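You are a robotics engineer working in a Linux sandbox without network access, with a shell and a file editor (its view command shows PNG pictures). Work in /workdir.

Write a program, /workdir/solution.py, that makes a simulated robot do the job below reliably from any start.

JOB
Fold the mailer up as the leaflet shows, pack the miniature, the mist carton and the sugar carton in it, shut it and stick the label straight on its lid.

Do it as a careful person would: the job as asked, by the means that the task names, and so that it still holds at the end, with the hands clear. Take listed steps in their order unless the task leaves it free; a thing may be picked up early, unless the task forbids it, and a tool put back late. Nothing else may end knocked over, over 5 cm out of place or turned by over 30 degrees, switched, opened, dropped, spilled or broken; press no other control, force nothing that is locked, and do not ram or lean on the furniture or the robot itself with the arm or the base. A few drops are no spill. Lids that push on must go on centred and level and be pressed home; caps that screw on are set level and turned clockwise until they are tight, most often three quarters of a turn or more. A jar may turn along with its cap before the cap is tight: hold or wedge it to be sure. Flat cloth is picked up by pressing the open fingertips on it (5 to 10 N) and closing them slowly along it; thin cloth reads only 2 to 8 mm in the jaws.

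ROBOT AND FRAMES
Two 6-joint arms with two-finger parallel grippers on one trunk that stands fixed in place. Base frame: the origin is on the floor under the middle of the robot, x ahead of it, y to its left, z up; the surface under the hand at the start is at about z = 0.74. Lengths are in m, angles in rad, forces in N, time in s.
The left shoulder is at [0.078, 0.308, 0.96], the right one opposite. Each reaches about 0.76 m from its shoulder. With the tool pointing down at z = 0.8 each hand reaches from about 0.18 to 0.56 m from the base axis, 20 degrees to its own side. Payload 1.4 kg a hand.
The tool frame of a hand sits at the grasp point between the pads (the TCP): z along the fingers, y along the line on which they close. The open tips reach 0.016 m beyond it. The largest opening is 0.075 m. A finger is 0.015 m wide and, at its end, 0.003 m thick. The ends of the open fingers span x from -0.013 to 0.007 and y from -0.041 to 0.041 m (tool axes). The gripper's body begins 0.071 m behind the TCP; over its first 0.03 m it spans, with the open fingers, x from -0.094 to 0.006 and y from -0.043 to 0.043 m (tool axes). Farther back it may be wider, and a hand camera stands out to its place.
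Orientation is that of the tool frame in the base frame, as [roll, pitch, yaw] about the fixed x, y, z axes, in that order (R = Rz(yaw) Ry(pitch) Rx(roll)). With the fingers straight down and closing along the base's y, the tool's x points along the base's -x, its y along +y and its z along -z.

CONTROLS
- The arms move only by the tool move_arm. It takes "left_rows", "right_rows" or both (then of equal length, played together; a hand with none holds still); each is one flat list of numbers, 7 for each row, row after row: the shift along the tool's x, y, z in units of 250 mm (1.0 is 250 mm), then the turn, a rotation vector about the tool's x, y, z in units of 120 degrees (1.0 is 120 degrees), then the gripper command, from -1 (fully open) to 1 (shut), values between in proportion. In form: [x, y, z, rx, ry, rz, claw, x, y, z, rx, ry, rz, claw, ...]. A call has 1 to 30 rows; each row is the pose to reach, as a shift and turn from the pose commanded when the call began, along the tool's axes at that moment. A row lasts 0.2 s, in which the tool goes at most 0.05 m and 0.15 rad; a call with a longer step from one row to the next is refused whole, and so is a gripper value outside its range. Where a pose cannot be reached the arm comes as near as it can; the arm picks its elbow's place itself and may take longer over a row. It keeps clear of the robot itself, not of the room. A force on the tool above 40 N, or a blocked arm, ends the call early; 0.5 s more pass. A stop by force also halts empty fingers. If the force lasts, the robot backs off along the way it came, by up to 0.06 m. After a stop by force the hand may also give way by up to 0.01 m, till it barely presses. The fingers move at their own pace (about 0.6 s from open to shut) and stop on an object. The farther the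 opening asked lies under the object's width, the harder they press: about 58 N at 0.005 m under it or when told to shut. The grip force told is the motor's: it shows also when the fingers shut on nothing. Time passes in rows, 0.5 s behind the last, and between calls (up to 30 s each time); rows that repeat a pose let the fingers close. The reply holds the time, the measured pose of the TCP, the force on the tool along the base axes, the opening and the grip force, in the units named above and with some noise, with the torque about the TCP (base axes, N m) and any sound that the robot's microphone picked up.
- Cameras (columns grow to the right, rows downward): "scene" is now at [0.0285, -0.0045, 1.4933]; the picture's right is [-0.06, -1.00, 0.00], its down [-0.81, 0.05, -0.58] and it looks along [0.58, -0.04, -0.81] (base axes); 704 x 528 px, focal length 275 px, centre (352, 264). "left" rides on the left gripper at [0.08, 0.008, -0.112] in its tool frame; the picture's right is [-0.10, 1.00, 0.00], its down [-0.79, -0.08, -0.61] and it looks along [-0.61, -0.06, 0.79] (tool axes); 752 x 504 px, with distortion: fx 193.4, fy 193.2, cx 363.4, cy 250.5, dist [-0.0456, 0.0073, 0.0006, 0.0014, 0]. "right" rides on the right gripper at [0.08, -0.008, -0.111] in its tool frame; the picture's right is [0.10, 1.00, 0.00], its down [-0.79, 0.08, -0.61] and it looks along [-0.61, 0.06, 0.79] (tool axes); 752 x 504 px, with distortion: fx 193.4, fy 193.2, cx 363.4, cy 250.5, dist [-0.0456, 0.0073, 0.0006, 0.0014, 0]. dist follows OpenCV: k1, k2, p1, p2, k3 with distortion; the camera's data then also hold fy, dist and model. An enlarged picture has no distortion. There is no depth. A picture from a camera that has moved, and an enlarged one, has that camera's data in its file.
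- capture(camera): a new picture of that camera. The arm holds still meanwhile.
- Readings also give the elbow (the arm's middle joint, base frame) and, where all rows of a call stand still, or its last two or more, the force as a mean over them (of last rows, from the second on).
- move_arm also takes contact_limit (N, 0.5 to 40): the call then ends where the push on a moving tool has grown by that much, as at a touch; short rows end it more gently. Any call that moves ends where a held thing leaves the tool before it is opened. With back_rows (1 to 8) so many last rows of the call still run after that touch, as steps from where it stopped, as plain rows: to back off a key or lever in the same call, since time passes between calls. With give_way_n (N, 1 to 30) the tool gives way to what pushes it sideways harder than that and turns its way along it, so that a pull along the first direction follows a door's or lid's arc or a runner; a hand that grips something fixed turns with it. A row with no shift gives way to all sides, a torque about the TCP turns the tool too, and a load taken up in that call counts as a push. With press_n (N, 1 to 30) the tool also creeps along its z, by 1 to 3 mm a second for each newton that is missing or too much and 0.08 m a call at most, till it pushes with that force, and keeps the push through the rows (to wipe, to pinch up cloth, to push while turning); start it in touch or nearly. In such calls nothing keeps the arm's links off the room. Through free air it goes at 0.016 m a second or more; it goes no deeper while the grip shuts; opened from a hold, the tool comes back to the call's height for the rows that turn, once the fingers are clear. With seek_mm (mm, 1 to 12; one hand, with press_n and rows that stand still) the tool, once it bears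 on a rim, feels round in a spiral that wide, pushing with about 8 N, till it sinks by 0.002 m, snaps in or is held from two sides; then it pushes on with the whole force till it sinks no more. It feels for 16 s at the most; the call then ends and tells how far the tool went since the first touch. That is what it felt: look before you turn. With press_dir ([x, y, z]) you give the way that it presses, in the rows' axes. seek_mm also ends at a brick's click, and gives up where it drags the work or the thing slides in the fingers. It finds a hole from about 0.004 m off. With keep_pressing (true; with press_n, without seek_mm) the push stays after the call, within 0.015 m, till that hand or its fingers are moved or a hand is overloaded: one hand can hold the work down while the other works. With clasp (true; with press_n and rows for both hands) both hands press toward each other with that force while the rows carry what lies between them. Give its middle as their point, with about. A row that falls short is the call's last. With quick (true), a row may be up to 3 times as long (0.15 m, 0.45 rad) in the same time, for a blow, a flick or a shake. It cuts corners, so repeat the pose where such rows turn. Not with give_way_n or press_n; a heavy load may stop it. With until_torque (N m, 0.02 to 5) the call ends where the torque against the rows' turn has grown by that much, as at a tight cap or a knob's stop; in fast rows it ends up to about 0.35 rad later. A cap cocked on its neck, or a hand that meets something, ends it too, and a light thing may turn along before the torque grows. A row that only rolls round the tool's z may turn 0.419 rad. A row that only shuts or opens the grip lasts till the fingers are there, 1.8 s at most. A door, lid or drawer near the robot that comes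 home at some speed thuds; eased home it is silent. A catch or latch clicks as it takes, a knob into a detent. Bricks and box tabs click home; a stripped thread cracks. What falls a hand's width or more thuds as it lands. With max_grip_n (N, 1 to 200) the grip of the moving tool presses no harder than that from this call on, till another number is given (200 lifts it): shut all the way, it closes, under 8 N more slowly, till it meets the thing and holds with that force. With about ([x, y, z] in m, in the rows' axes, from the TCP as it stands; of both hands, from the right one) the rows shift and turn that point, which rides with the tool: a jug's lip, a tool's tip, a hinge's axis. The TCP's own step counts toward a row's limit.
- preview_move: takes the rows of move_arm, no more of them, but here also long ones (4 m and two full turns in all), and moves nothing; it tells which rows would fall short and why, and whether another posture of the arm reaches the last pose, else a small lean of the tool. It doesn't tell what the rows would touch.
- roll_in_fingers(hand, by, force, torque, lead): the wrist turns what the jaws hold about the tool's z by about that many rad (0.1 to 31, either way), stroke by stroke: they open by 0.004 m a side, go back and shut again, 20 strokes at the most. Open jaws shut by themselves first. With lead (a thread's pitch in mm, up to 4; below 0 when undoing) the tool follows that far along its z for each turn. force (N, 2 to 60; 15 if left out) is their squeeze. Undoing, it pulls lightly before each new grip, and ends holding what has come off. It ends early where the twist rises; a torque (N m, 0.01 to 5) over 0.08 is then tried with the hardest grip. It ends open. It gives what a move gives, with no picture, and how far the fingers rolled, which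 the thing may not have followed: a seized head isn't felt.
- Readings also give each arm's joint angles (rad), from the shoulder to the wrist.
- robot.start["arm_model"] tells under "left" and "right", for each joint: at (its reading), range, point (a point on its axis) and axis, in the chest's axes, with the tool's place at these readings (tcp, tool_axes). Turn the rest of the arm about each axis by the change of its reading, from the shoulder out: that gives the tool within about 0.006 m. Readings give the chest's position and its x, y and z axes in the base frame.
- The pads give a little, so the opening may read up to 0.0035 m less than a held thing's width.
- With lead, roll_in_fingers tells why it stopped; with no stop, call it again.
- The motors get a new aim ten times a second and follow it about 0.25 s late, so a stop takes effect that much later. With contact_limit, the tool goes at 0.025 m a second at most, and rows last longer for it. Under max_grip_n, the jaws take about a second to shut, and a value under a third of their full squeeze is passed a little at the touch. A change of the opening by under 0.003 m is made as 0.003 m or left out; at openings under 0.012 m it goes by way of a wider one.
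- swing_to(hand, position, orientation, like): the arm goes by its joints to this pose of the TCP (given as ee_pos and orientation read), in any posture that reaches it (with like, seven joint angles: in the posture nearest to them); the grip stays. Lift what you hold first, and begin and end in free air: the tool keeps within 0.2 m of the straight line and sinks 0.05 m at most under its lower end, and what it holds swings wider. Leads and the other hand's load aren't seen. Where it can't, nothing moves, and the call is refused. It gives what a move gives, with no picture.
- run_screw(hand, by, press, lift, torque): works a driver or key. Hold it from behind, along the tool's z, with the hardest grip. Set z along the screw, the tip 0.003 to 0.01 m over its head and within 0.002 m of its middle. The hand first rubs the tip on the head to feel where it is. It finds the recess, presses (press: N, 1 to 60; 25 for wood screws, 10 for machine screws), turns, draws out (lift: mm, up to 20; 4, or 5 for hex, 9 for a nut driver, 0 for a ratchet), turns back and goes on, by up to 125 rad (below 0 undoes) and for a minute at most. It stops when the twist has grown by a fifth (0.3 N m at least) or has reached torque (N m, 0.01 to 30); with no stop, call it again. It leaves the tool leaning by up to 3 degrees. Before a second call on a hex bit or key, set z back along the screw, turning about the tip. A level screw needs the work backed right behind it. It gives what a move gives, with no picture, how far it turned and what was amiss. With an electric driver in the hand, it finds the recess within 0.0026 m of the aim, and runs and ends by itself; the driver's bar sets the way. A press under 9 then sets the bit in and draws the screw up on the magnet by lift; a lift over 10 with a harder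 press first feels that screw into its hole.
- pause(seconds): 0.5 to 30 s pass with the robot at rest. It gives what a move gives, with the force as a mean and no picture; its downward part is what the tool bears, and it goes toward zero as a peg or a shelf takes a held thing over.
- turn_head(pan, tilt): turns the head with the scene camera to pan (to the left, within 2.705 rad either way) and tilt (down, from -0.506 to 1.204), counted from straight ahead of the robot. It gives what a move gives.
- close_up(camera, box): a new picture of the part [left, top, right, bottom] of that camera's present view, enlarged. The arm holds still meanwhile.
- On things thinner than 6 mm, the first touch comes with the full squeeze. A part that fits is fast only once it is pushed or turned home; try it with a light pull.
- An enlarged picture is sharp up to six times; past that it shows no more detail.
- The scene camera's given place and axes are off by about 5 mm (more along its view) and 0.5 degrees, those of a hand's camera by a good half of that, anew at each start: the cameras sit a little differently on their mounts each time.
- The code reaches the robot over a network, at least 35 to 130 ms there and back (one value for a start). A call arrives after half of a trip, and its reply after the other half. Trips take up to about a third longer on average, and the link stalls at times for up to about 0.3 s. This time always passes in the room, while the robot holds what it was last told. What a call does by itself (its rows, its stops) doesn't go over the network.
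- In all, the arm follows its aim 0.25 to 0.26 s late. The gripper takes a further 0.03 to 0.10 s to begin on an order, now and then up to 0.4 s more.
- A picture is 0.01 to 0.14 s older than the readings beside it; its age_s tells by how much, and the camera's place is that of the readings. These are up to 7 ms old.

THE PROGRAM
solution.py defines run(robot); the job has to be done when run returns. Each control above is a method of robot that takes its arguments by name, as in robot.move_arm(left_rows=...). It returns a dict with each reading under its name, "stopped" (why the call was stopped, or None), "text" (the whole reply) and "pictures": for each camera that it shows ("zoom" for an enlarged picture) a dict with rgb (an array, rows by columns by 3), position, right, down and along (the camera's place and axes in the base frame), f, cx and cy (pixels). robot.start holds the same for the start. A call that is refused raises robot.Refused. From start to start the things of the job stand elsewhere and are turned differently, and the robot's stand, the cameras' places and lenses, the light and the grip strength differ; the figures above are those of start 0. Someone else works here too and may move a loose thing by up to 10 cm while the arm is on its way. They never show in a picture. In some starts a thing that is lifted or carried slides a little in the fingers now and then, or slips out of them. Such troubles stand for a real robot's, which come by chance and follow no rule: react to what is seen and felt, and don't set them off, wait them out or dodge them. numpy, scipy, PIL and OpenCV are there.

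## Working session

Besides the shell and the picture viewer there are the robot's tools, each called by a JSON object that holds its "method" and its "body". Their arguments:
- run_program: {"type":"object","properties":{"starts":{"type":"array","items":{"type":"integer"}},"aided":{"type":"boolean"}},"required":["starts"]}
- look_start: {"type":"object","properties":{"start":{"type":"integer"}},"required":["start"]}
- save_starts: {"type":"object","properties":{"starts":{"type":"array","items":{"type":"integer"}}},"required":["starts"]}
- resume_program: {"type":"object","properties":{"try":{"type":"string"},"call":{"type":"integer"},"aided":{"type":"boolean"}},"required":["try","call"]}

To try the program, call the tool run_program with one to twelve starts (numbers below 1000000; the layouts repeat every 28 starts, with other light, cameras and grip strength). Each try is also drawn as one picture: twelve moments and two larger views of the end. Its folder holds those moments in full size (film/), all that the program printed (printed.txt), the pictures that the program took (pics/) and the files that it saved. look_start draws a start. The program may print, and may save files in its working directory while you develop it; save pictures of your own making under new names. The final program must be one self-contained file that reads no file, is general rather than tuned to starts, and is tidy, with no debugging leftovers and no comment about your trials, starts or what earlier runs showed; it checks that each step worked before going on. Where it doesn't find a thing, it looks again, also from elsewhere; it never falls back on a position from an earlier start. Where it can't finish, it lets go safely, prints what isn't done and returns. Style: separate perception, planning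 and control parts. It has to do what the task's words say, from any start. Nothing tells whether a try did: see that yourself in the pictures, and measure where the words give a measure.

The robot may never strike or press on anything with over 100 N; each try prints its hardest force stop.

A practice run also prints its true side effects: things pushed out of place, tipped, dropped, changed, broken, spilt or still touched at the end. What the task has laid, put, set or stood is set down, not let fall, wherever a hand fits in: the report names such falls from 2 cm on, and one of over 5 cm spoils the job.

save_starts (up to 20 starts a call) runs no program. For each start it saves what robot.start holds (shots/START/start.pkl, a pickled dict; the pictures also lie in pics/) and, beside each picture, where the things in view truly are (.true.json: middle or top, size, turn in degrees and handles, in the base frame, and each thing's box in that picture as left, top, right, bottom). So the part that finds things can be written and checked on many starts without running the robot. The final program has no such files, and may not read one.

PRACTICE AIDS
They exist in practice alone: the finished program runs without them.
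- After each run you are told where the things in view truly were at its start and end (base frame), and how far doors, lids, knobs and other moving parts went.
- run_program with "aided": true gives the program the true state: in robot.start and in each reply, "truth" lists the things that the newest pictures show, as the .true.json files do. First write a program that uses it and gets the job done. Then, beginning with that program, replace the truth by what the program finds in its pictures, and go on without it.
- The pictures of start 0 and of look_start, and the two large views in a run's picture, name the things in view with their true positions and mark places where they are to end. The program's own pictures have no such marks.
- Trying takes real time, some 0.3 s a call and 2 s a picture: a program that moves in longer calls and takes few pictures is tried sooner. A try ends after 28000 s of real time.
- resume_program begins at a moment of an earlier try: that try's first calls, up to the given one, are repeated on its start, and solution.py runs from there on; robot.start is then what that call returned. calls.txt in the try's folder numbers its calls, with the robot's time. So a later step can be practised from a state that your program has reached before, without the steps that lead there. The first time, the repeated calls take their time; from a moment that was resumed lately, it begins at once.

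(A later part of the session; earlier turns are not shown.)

```bash
cd /workdir && ls && wc -l src/* dev/dbg.py
```

```text
__pycache__
dev
pics
runs
shots
solution.py
src
start0
   232 src/00_head.py
   166 src/05_model.py
   153 src/10_see.py
    95 src/12_things.py
   133 src/14_mailer.py
   224 src/20_poses.py
   239 src/22_plan.py
   202 src/30_rig.py
   137 src/32_hand.py
   305 src/40_fold.py
   152 src/42_cartons.py
   283 src/60_job.py
   129 dev/dbg.py
  2450 total
```

```bash
cd /workdir && cat src/30_rig.py src/32_hand.py
```

```text
# ----------------------------------------------------------------------------------------------
# Control
# ----------------------------------------------------------------------------------------------

FRICTION = vec(.0045, .012, .0095, .007, .0075, .006)   # how far each joint stays behind its command, rad
BACKLASH = vec(.003, .0007, .0007, .0009, .0026, .002)


class Arm:
    """One arm's state: what it was told, and what that takes to overcome friction."""

    def __init__(self, hand, reply):
        self.hand, self.model = hand, ArmModel(hand)
        self.read(reply)
        self.lash = np.zeros(6)
        self.restart(Aim(self.reading, self.width))

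    def read(self, reply):
        angles = reply[self.hand + '_orientation']
        self.reading = Frame(reply[self.hand + '_ee_pos'], Rotation.from_euler('xyz', angles).as_matrix())
        self.q = inverse(self.hand, self.reading)[0]
        self.width = reply[self.hand + '_gripper_width']
        self.force = vec(*reply[self.hand + '_contact_force'])

    def restart(self, command):
        self.command, self.goal, self.lead = command, self.q, np.zeros(6)
        self.aim = Aim(self.tool, command.width)

    @property
    def true_q(self):
        return self.q - self.lash

    @property
    def tool(self):
        return self.model.tool(self.true_q)

    @property
    def load(self):
        """The force that the fingertips put on what they touch, from how far the joints are bent."""
        bent = (inverse(self.hand, self.command.frame)[0] - self.q) / FRICTION
        return np.linalg.lstsq(levers(self.hand, self.q) / (STIFFNESS * FRICTION)[:, None], bent, rcond=None)[0]

    @property
    def lag(self):
        """How far the fingertips are from their aim."""
        return self.aim.tips - self.tool(vec(0, 0, TIP))

    @property
    def lacking(self):
        """The further push that would bring the fingertips to their aim."""
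        arms = levers(self.hand, self.q)
        return np.linalg.solve(arms.T @ (arms / STIFFNESS[:, None]), self.lag)

    @property
    def parts(self):
        return self.model.parts(self.true_q, self.width)

    def refit(self, sights):
        fit_arm(self.model, sights)
        self.aim = Aim(self.model.tool(self.goal), self.aim.width)

    def shift(self, height):
        self.model.x = self.model.x + height * np.eye(len(self.model.x))[2]
        self.aim = self.aim.shifted(height * UP)

    def advance(self, aim):
        """Carry the plan on to an aim; gives what the motors have to be told for it."""
        goal, _ = self.model.solve(aim.frame)
        joints = chain(self.hand, goal)[1]
        friction = FRICTION + vec(0, 0.019, 0, 0, 0, 0) * (np.linalg.norm(joints[4] - joints[0]) - 0.35)
        limit = np.maximum(friction, np.abs(self.lead) - np.abs(goal - self.goal))
        self.lead = np.clip(self.lead + 3 * (goal - self.goal), -limit, limit)
        self.lash = np.clip(self.lash + (goal - self.goal), -BACKLASH, BACKLASH)
        self.goal, self.aim = goal, aim
        give = levers(self.hand, goal) @ aim.push / STIFFNESS
        return Aim(forward(self.hand, np.clip(goal + self.lead + self.lash + give, Q_LO + 0.01, Q_HI - 0.01)), aim.width)

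    def rows(self, commands):
        """move_arm's rows for these commands."""
        rows, origin = [], self.command.frame.inverse()
        for command in commands:
            step = origin @ command.frame
            rows += [*(step.p / 0.25), *(logv(step.R) / np.radians(120)), np.clip(1 - 2 * command.width / OPEN, -1, 1)]
        self.command = commands[-1]
        return [float(v) for v in rows]


def cut(here, plans, shift, turn, jaw):
    """Cut the hands' lists of aims into steps of limited size; the k-th aims of both are reached together."""
    paths = {hand: [] for hand in plans}
    for k in range(max(map(len, plans.values()))):
        there = {hand: plan[k] if k < len(plan) and plan[k] else here[hand] for hand, plan in plans.items()}
        count = 1
        for hand in plans:
            step = here[hand].frame.inverse() @ there[hand].frame
            count = max(count, np.linalg.norm(step.p) / shift, np.linalg.norm(logv(step.R)) / turn,
                        abs(there[hand].width - here[hand].width) / jaw,
                        np.linalg.norm(there[hand].push - here[hand].push) / 2.5)
        count = int(np.ceil(count - 1e-6))
        for hand in plans:
            paths[hand] += [here[hand].toward(there[hand], (i + 1) / count) for i in range(count)]
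        here = there
    return paths


class Rig:
    """The robot, moved and read in the table's frame."""

    def __init__(self, robot):
        self.robot, self.reply = robot, robot.start
        self.arms = {hand: Arm(hand, robot.start) for hand in HANDS}
        self.eye_error = Frame()
        self.overview = None
        self.brace = None   # the hand that holds the mailer down and pushes against the other
        self.clicks = 0

    def take(self, reply):
        self.reply = reply
        self.clicks += 'click' in reply['text'].partition('heard')[2]
        for arm in self.arms.values():
            arm.read(reply)

    def move(self, speed=0.12, options=None, **plans):
        """Take the hands through their lists of aims. A stop drops both hands' pushes, which are taken up again."""
        for hand, other in zip(HANDS, HANDS[::-1]):
            held = self.arms[hand].aim
            if hand == self.brace and hand not in plans:
                plans[hand] = [held.pushing(held.push * UP - aim.push * (0.5, 0.5, 0)) for aim in plans[other]]
        for _ in range(8):
            paths = cut({hand: self.arms[hand].aim for hand in plans}, plans, 0.2 * speed, min(0.12, 0.04 + 0.6 * speed), 0.026)
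            for hand, path in paths.items():
                rooms = [self.arms[hand].model.solve(aim.frame)[1] for aim in path]
                if min(rooms) < 0:
                    raise Trouble(f'the {hand} hand cannot reach {np.round(path[np.argmin(rooms)].frame.p, 3)}')
            pressing = {hand: [arm.aim] for hand, arm in self.arms.items() if hand not in plans and arm.aim.push.any()}
            plans = self.play(paths, options or {})
            if not plans:
                return
            if 'left the tool' not in self.reply['stopped']:
                break
            if pressing:
                self.move(0.06, **pressing)
        raise Trouble(f"a move was stopped ({self.reply['stopped']})")

    def play(self, paths, options):
        """Send the rows for these paths; gives what a stop has left of them."""
        commands = {hand: [self.arms[hand].advance(aim) for aim in path] for hand, path in paths.items()}
        commands = cut({hand: self.arms[hand].command for hand in paths}, commands, 0.049, 0.148, OPEN)
        count = len(next(iter(commands.values())))
        for first in range(0, count, 30):
            told = {hand: self.arms[hand].command for hand in paths}
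            rows = {hand + '_rows': self.arms[hand].rows(part[first:first + 30]) for hand, part in commands.items()}
            verdict = self.robot.preview_move(**rows)['text']
            if 'fall short' in verdict:
                for hand in paths:
                    self.arms[hand].restart(told[hand])
                raise Trouble(verdict)
            self.take(self.robot.move_arm(**rows, **options))
            if self.reply['stopped']:
                row = re.search(r'row (\d+)', self.reply['stopped'])
                done = min(first + (int(row[1]) - 1 if row else 0), count - 1)
                for hand, arm in self.arms.items():
                    arm.restart(Aim(arm.reading, (commands[hand][done] if hand in paths else arm.command).width))
                return {hand: path[done * len(path) // count:] for hand, path in paths.items()}
        return None

    def settle(self, *hands, tolerance=0.0012, tries=2):
        """Take out what friction has left between a free hand and its aim."""
        for _ in range(tries):
            off = [h for h in hands if np.linalg.norm(self.arms[h].tool.p - self.arms[h].aim.frame.p) > tolerance]
            if not off:
                return
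            for hand in off:
                arm = self.arms[hand]
                error = arm.goal - arm.true_q
                reverse = (error * arm.lead < 0) & (np.abs(error) > 0.002)
                arm.lead = np.where(reverse, np.sign(error) * 0.85 * FRICTION, arm.lead + error)
            self.play({hand: [self.arms[hand].aim] for hand in off}, {})

    def look(self, point=None, size=None):
        """A picture from the head camera: all of it, or enlarged to show size (m, top to bottom) round a point."""
        if point is None:
            view = self.overview = View(self.robot.capture(camera='scene')['pictures']['scene'])
        else:
            whole = self.overview
            radius = max(size / 2 * whole.f[0] / ((point - whole.frame.p) @ whole.frame.R[:, 2]), 30) * vec(4 / 3, 1)
            radius = np.minimum(radius, whole.size / 2)
            middle = np.clip(whole.project(point), radius, whole.size - radius)
            box = [int(round(v)) for v in (*(middle - radius), *(middle + radius))]
            view = View(self.robot.close_up(camera='scene', box=box)['pictures']['zoom'])
        view.frame = self.eye_error @ view.frame
        return view

    def hand_view(self, hand):
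        """A picture from a hand's camera, and that camera's mount on the tool."""
        arm = self.arms[hand]
        view = View(self.robot.capture(camera=hand)['pictures'][hand])
        mount = arm.reading.inverse() @ view.frame
        view.frame = arm.model.camera(arm.true_q, mount)
        return view, mount


class Hand:
    """One hand at work. It takes the right hand's poses in the mailer's frame, or its own in a given frame."""

    def __init__(self, job, name, frame=None):
        self.job, self.name, self.frame, self.rig, self.arm = job, name, frame, job.rig, job.rig.arms[name]

    def within(self, frame):
        return Hand(self.job, self.name, frame)

    def placed(self, aim):
        return aim.carried(self.frame) if self.frame else aim.of(self.name).carried(self.job.box.frame)

    @property
    def aim(self):
        if self.frame:
            return self.arm.aim.carried(self.frame.inverse())
        return self.arm.aim.carried(self.job.box.frame.inverse()).of(self.name)

    @property
    def clicks(self):
        return self.rig.clicks

    @property
    def lag(self):
        return self.arm.lag

    def holds(self, width):
        """Whether the jaws have stopped on a thing of that width (mm)."""
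        return abs(1000 * self.arm.width - width + 1) < 5

    def go(self, *aims, speed=0.12, **options):
        self.rig.move(speed, options, **{self.name: [self.placed(aim) for aim in aims]})

    def reach(self, aim):
        """Go to an aim in free air by a way that touches nothing."""
        self.rig.move(0.2, **{self.name: self.job.obstacles(self.name).route(self.arm.aim.eased, self.placed(aim))})

    def follow(self, aims, most, speed=0.05):
        """Go from aim to aim against what resists, pushing along the way by up to most (N) harder than planned."""
        extra, last = 0., self.arm.aim
        for aim in map(self.placed, aims):
            way, last = unit(aim.tips - last.tips), aim
            for _ in range(3):
                self.rig.move(speed, **{self.name: [aim.pushing(aim.push + extra * way)]})
                extra = np.clip(extra + 0.8 * self.arm.lacking @ way, -1., most)
                self.job.trace(self, extra, way)  # DEV
                if self.arm.lag @ way < 0.005 or extra == most:
                    break

    def feel(self, touch):
        """Touch the table, and correct the arm's model for the height that the fingertip finds."""
        self.go(touch.shifted(0.005 * UP))
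        self.go(touch.pushing(-4 * UP), speed=0.03)
        self.job.note(f'felt {self.arm.lag[2] * 1000:.1f}')
        self.arm.shift(np.clip(self.arm.lag[2], -0.004, 0.004))
        self.go(touch.shifted(0.003 * UP), speed=0.04)

    def settle(self):
        self.rig.settle(self.name)

    def wait(self, seconds):
        self.rig.take(self.rig.robot.pause(seconds=seconds))

    def park(self):
        rest = parked(self.arm.model)
        if np.linalg.norm(self.arm.aim.tips - rest.tips) > 0.02:
            self.within(Frame()).reach(rest.opened(0) if self.name in self.job.held else rest)

    def hover(self, aim):
        """Reach an aim just short of the mailer, and make sure that it is still there."""
        for _ in range(3):
            self.reach(aim)
            self.job.observe()
            if np.linalg.norm(self.aim.tips - aim.tips) < 0.008:
                return
        raise Trouble('the mailer does not stay in its place')

    def press(self, touch, force):
        """Hold the mailer down."""
        self.hover(touch.shifted(0.02 * UP))
        self.go(touch.shifted(0.008 * UP), touch, touch.pushing(-force * UP), speed=0.04)
        self.rig.brace = self.name

    def lift_off(self):
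        self.rig.brace = None
        self.go(self.aim.eased, self.aim.eased.shifted(0.02 * UP), speed=0.06)


class StandIn(Hand):
    """Notes the aims that a motion asks of a hand instead of taking them."""

    def __init__(self, job, name):
        self.job, self.name, self.rig, self.aims = job, name, self, []

    @property
    def aim(self):
        return self.aims[-1]

    @property
    def clicks(self):
        return len(self.aims)

    def holds(self, width):
        return True

    def go(self, *aims, **options):
        self.aims += aims

    def follow(self, aims, most, speed=None):
        self.aims += aims

    def idle(self, *arguments):
        """Nothing to note."""

    reach = hover = feel = go
    lag = np.zeros(3)
    settle = wait = park = idle


class Rehearsal:
    """Goes through a step's motions without the robot to find the room that they take."""

    def __init__(self, job, step, box):
        self.box, self.skew, self.held = box, job.skew, {}
        hands = [StandIn(self, hand) for hand in HANDS]
        step.motions(*hands)
        self.demands = Demands({hand.name: [aim.of(hand.name) for aim in hand.aims] for hand in hands}, box, job.models, job.table)

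    def observe(self, **expected):
        self.box = self.box.folded(**expected)

    def label_offset(self, expected):
        return Frame()
    def note(self, *a, **k): pass  # DEV
    def keep(self, *a, **k): pass  # DEV
```

```bash
cd /workdir && cat src/40_fold.py
```

```text
# ----------------------------------------------------------------------------------------------
# Control: the motions of folding
# ----------------------------------------------------------------------------------------------

RAISED = 22.   # from this angle on, a finger surely gets under a panel


def lift_edge(hand, panel):
    """Bend a flat panel up a little by the friction of a fingertip on its edge, so that a finger gets under it."""
    start = panel.at(0, -0.4, press=0, clear=7)
    for squeeze in (7., 8.5, 8.5):
        hand.reach(start.shifted(0.025 * UP))
        hand.feel(start)
        edge = [panel.at(0, -0.4, force, 0) for force in (0, 1, squeeze)]
        hand.go(start, *(aim.pushing(aim.push - 2 * UP) for aim in edge), speed=0.02)
        hand.job.note('edge', hand)
        hand.follow([panel.at(angle, -0.4, squeeze) for angle in steps(0, 36, 9)], 5, speed=0.02)
        hand.job.note('lifted', hand)
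        slipped = np.linalg.norm(hand.lag[:2]) > 0.015
        hand.go(panel.at(36, -0.4, press=0), panel.at(36, 0, press=0, clear=25), speed=0.04)
        if not slipped:
            return
        hand.job.observe()


def swing_over(hand, panel, first, last, most):
    """Get a finger behind a panel that stands at an angle, swing it over its crease and let it spring back."""
    depth = panel.depth(first)
    hand.reach(panel.at(first, depth, press=0, clear=15, up=12))
    hand.go(panel.at(first, depth, press=0, clear=15), speed=0.06)
    hand.settle()
    hand.go(panel.at(first, depth, press=0), panel.at(first, depth, 3), speed=0.04)
    hand.job.note('behind', hand)
    hand.follow([panel.at(angle, np.interp(angle, (first, first + 40), (depth, 14)), np.interp(angle, (20, 60), (3, 0)))
                 for angle in steps(first, last, 12)], most)
    hand.job.note('over', hand)
    hand.wait(6)
    hand.go(*(panel.at(angle, 14, press=0) for angle in steps(last, 70, 12)), speed=0.08)
    hand.go(hand.aim.shifted((10 * panel.way + 45 * UP) / 1000))
    hand.park()


def fold_back_ear(hand, holder):
    holder.press(fingertip((35, 76), (20, 0)), 22)
    angle = hand.job.box.angles['back ear' + hand.name[0].upper()]
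    if angle < RAISED:
        lift_edge(hand, BACK_EAR_EDGE)
    swing_over(hand, BACK_EAR, max(angle - 12, 12), 165, 6)
    holder.lift_off()


def tilt_front_wall(hand):
    """Raise the wall a little by its ear."""
    if hand.job.box.angles['front ear' + hand.name[0].upper()] < RAISED:
        lift_edge(hand, FRONT_EAR_EDGE)
        hand.job.note('ear set', hand)
    hand.reach(under_front_ear(150, 30))
    hand.feel(under_front_ear(150, 1.1))
    hand.go(under_front_ear(142, 2.5), under_front_ear(120, 2.5), speed=0.04)
    hand.job.note('under', hand)
    if np.linalg.norm(hand.lag) > 0.007:
        raise Trouble('the finger does not get under the ear')
    clamp = pose(on('front earR', (108, -80, 1.5), **{'front earR': 35}), (55, 0))
    hand.go(clamp.opened(12), clamp, clamp, speed=0.05)
    hand.go(*(clamp.carried(turning('front', 0, a)) for a in steps(0, 33, 6)), speed=0.05)
    hand.job.note('33', hand)
    hand.wait(3)
    loose = clamp.carried(turning('front', 0, 15)).opened(30)
    hand.go(clamp.carried(turning('front', 0, 15)), loose, loose.shifted(mm(45, 0, 35)), speed=0.08)
    hand.job.note('wall set', hand)


def fold_front_wall(hand, holder):
    holder.press(fingertip((45, 20), (22, 0)), 22)
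    angle = hand.job.box.angles['front']
    if angle < RAISED:
        tilt_front_wall(hand)
    swing_over(hand, FRONT_WALL, max(angle - 12, 12), 155, 10)
    holder.lift_off()


def fold_front_ear(hand, holder):
    holder.press(fingertip((140, 0), (5, 0)), 15)
    hand.reach(on_front_ear(0, 44, 55, 85))
    hand.go(on_front_ear(0, 44, 0, 85))
    hand.go(on_front_ear(0, 10, 0, 87), on_front_ear(20), speed=0.06)
    hand.go(*(on_front_ear(a) for a in steps(20, 162, 10)), speed=0.1)
    hand.job.note('162', hand)
    hand.wait(8)
    hand.go(*(on_front_ear(a) for a in steps(162, 90, 15)), on_front_ear(90, 25), on_front_ear(90, 25, 55))
    hand.park()
    holder.lift_off()


def raise_back_wall(hand, holder):
    """Turn the wall up by its ear, in strokes; the hand ends holding it there and pressing the mailer down."""
    holder.hover(on_front_wall(90, 44, y=-50))
    holder.go(on_front_wall(width=44, y=-50))
    holder.go(on_front_wall(width=10), on_front_wall(), on_front_wall(), on_front_wall(down=12), speed=0.05)
    hand.job.observe(front=90)
    hand.reach(on_back_ear(0, 0, 30, 40))
    hand.go(on_back_ear(0, 0, 30))
    wall = 0
    for turn in (60, 58, None):
        hand.go(on_back_ear(wall, 0, 12), on_back_ear(wall, 0), on_back_ear(wall, 0), speed=0.05)
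        hand.go(*(on_back_ear(wall + a, a) for a in steps(0, turn or 94 - wall, 6)), speed=0.08)
        hand.job.note('turned', hand)
        if turn:
            hand.wait(4)
            rest = 0.6 * (wall + turn - 11)
            hand.go(*(on_back_ear(wall + a, a) for a in steps(turn, rest - wall, 8)), on_back_ear(rest, rest - wall, 14), on_back_ear(rest, 0, 14))
            wall = rest
            hand.job.note(f'rest {rest}', hand)
    hand.go(hand.aim.pushing(-20 * UP), speed=0.04)
    holder.go(on_front_wall(), on_front_wall(width=40), speed=0.06)
    holder.go(on_front_wall(90, 40))


def bend_lid_back(hand):
    hand.reach(against_lid(0, 30))
    hand.go(against_lid(0, 4), *(against_lid(a) for a in steps(0, -50, 8)), speed=0.08)
    hand.job.note('lid back', hand)
    hand.wait(3)
    hand.go(*(against_lid(a, 5) for a in steps(-50, -10, 10)), against_lid(0, 25))


def get_under_side(hand, holder, lift):
    """The holder tips the mailer up while the fingers go under the side's flat strip."""
    held = holder.aim
    hand.reach(under_side(255, 50))
    holder.go(held.eased, held.eased.shifted(lift / 1000 * UP), speed=0.06)
    hand.job.note('raised', holder)
    hand.go(under_side(255, 8))
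    hand.go(under_side(215, 8), under_side(212, 30), speed=0.05)
    holder.go(held.eased, held, speed=0.06)


def roll_side(hand, holder):
    """Raise the outer wall and roll the inner one over the ears; push its foot out and draw it down till its tab clicks."""
    hand.go(*(behind_side(a) for a in steps(15, 90, 8)), speed=0.08)
    hand.job.note('90', hand)
    hand.go(*(over_side(a) for a in steps(0, 150, 15)), speed=0.05)
    hand.job.note(150, hand)
    clicks, hand.rig.brace = hand.clicks, holder.name
    for force in (14, 15, 16, 17):
        hand.go(inside_side(25, force, 10 - force), speed=0.03)
        hand.job.note(f'out {force}', hand, holder)
        hand.go(inside_side(22, force, force - 4), speed=0.03)
        hand.job.note('down', hand, holder)
        hand.go(inside_side(22, 3), speed=0.03)
        if hand.clicks > clicks:
            hand.go(inside_side(22, 0), speed=0.03)
            hand.rig.brace = None
            return
    raise Trouble('a side wall does not click home')


def leave_side(hand):
    hand.go(astride_side(20, 36, y=-10), speed=0.06)
    hand.go(astride_side(20, 90, y=-25))
    hand.park()


def fold_first_side(hand, holder):
    raise_back_wall(holder, hand)
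    hand.job.observe(back=90)
    bend_lid_back(hand)
    hand.job.observe(lid=-25)
    get_under_side(hand, holder, 42)
    hand.job.observe(outerL=15)
    roll_side(hand, holder)
    loose = holder.aim.eased.opened(16)
    holder.go(holder.aim.eased, loose, speed=0.05)
    holder.go(loose.shifted(mm(0, -40, 60)))
    hand.job.box = hand.job.box.folded(outerL=90, topL=90, innerL=90)
    holder.park()
    leave_side(hand)


def fold_second_side(hand, holder):
    holder.hover(astride_side(24, 90, y=-25))
    holder.go(astride_side(24, 36, y=-15))
    holder.go(astride_side(0, 36, y=-15), astride_side(0, 36, y=-15), astride_side(0, 36, -10 * UP, y=-15), speed=0.05, max_grip_n=200)
    get_under_side(hand, holder, 35)
    hand.job.observe(outerR=15)
    roll_side(hand, holder)
    hand.job.box = hand.job.box.folded(outerR=90, topR=90, innerR=90)
    leave_side(hand)
    holder.go(holder.aim.eased, speed=0.06)
    leave_side(holder)


def grip_box(hand):
    hand.hover(on_box_front(30, 45))
    hand.go(on_box_front(30))
    hand.go(on_box_front(10), on_box_front(), on_box_front(), on_box_front(down=10), speed=0.06, max_grip_n=200)
    hand.job.observe()


def release_box(hand):
    hand.go(on_box_front(), on_box_front(24), speed=0.06)
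    hand.go(on_box_front(24, 45))


def fold_wing(hand, holder):
    grip_box(holder)
    lid = hand.job.box.angles['lid']
    start = behind_wing(0, lid, 12, 0)
    hand.reach(start.shifted(mm(45, 0, 40)))
    hand.go(start)
    hand.go(*(behind_wing(a, np.interp(a, (0, 45), (lid, -8))) for a in steps(0, 172, 10)), speed=0.07)
    hand.job.note(172, hand)
    hand.wait(4)
    hand.go(*(behind_wing(a, -12, 4, 0) for a in steps(172, 80, 15)), speed=0.08)
    hand.go(hand.aim.shifted(mm(50, 0, 20)))
    hand.job.box = hand.job.box.folded(**{'wing' + hand.name[0].upper(): 100})
    hand.park()
    release_box(holder)


def fold_flap(hand, holder):
    grip_box(holder)
    lid = hand.job.box.angles['lid']
    hand.reach(on_flap(0, lid, 60, 60, -lid))
    hand.go(on_flap(0, lid, 60, 0, -lid))
    hand.go(on_flap(10, -10, 30), on_flap(10, -10), on_flap(10, -10), speed=0.06)
    hand.go(*(on_flap(a, np.interp(a, (10, 100), (-10, -28))) for a in steps(10, 100, 8)), speed=0.08)
    hand.job.note('folded', hand)
    hand.wait(4)
    hand.go(*(on_flap(a, -22) for a in steps(100, 58, 10)), on_flap(58, -22, 40), on_flap(58, -22, 40, 60))
    hand.job.box = hand.job.box.folded(flap=55)
    hand.park()
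    release_box(holder)


def shut_lid(hand, holder):
    """Push the flap in while the lid comes down, so that it goes behind the front wall; then press the lid home."""
    holder.hover(on_side_top(30))
    holder.go(on_side_top(6), speed=0.06)
    holder.settle()
    holder.go(on_side_top(0, 3), on_side_top(0, 20), speed=0.04)
    hand.rig.brace = holder.name
    hand.job.observe()
    lid, flap = hand.job.box.angles['lid'], hand.job.box.angles['flap']
    start = over_flap(lid, flap, 12)
    hand.reach(start.shifted(mm(30, 0, 40)))
    hand.go(start)
    way = [(max(lid, a), b) for a, b in ((lid, flap), (0, 68), (15, 80), (25, 95), (28, 106)) if b >= flap]
    way += [(a, 115) for a in np.linspace(np.clip(lid, 30, 40), 62, 5)]
    hand.follow([over_flap(a, b) for a, b in way], 4)
    hand.job.note('tucked', hand)
    if np.linalg.norm(hand.lag) > 0.018:
        raise Trouble('the flap does not go in')
    hand.go(over_flap(62, 115, width=52), on_lid(63, 22, 54, 5, 2.5), speed=0.04)
    hand.job.note('astride', hand)
    hand.go(on_lid(64, 12, 57, 6), on_lid(67, 5, 66, 6), speed=0.04)
    hand.job.note('67', hand)
    holder.lift_off()
    holder.go(on_side_top(30).shifted(0.03 * OUT), speed=0.06)
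    hand.follow([on_lid(lid, 5, 68, 7) for lid in (76, 83, 90)], 5)
    hand.go(on_lid(90, 5, 68, 12), on_lid(90, 5, 68, 18), speed=0.04)
    hand.job.note('home', hand)
    hand.lift_off()


def move_by_wall(job, target):
    """Take the open box by its front wall and draw it toward another place."""
    def reaches():
        path = slide_path(job.box, target, job.table)
        return path, [stroke_length(hand.arm.model, on_box_front().of(hand.name), path, job.table) for hand in job.hands]

    index = int(np.argmax(reaches()[1]))
    hand = job.hands[index]
    grip_box(hand)
    path, lengths = reaches()
    count = max(int(lengths[index]), 1)
    hand.within(Frame()).go(*(on_box_front(down=1).of(hand.name).carried(path[k]) for k in range(count)), speed=0.06)
    job.box = Mailer(path[count - 1], job.box.angles)
    job.note(f'drawn {count}/{len(path.p)} to {job.box.frame.p[:2].round(3)} {job.box.frame.yaw:.0f}')
    release_box(hand)


def slide(job, target):
    """Drag the mailer toward another place with both hands pressing on it."""
    here, path = job.box.frame, slide_path(job.box, target, job.table)
    grip, count = slide_grip({hand: job.obstacles(hand) for hand in HANDS}, touches(job.box), path)
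    for hand in job.hands:
        hand.hover(grip[hand.name].of(hand.name).shifted(0.02 * UP))
    if np.linalg.norm(job.box.frame.p - here.p) < 0.008:
        plans = {}
        for hand, touch in grip.items():
            aims = [touch.carried(path[k]) for k in range(count)]
            drags = [DRAG * (b.tips - a.tips) / max(np.linalg.norm(b.tips - a.tips), 0.003) for a, b in zip(aims, aims[1:])]
            plans[hand] = [aims[0].shifted(0.006 * UP), aims[0], aims[0].pushing(-WEIGHT * UP), aims[0].pushing(drags[0] - WEIGHT * UP)]
            plans[hand] += [aim.pushing(drag - WEIGHT * UP) for aim, drag in zip(aims[1:], drags)]
        job.rig.move(0.04, **{hand: plan[:3] for hand, plan in plans.items()})
        job.rig.move(0.025, **{hand: plan[3:] for hand, plan in plans.items()})
        arms = job.rig.arms
        for _ in range(2):
            job.rig.move(0.025, **{hand: [arm.aim.pushing(arm.aim.push + np.clip(arm.lacking, -2, 2) * (1, 1, 0))] for hand, arm in arms.items()})
        job.box = Mailer(path[count - 1], job.box.angles)
        job.rig.move(0.06, **{hand: [arm.aim.pushing(-WEIGHT * UP), arm.aim.eased, arm.aim.eased.shifted(0.025 * UP)] for hand, arm in arms.items()})
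        job.note(f'slid {count}/{len(path.p)} to {job.box.frame.p[:2].round(3)} {job.box.frame.yaw:.0f}')
```

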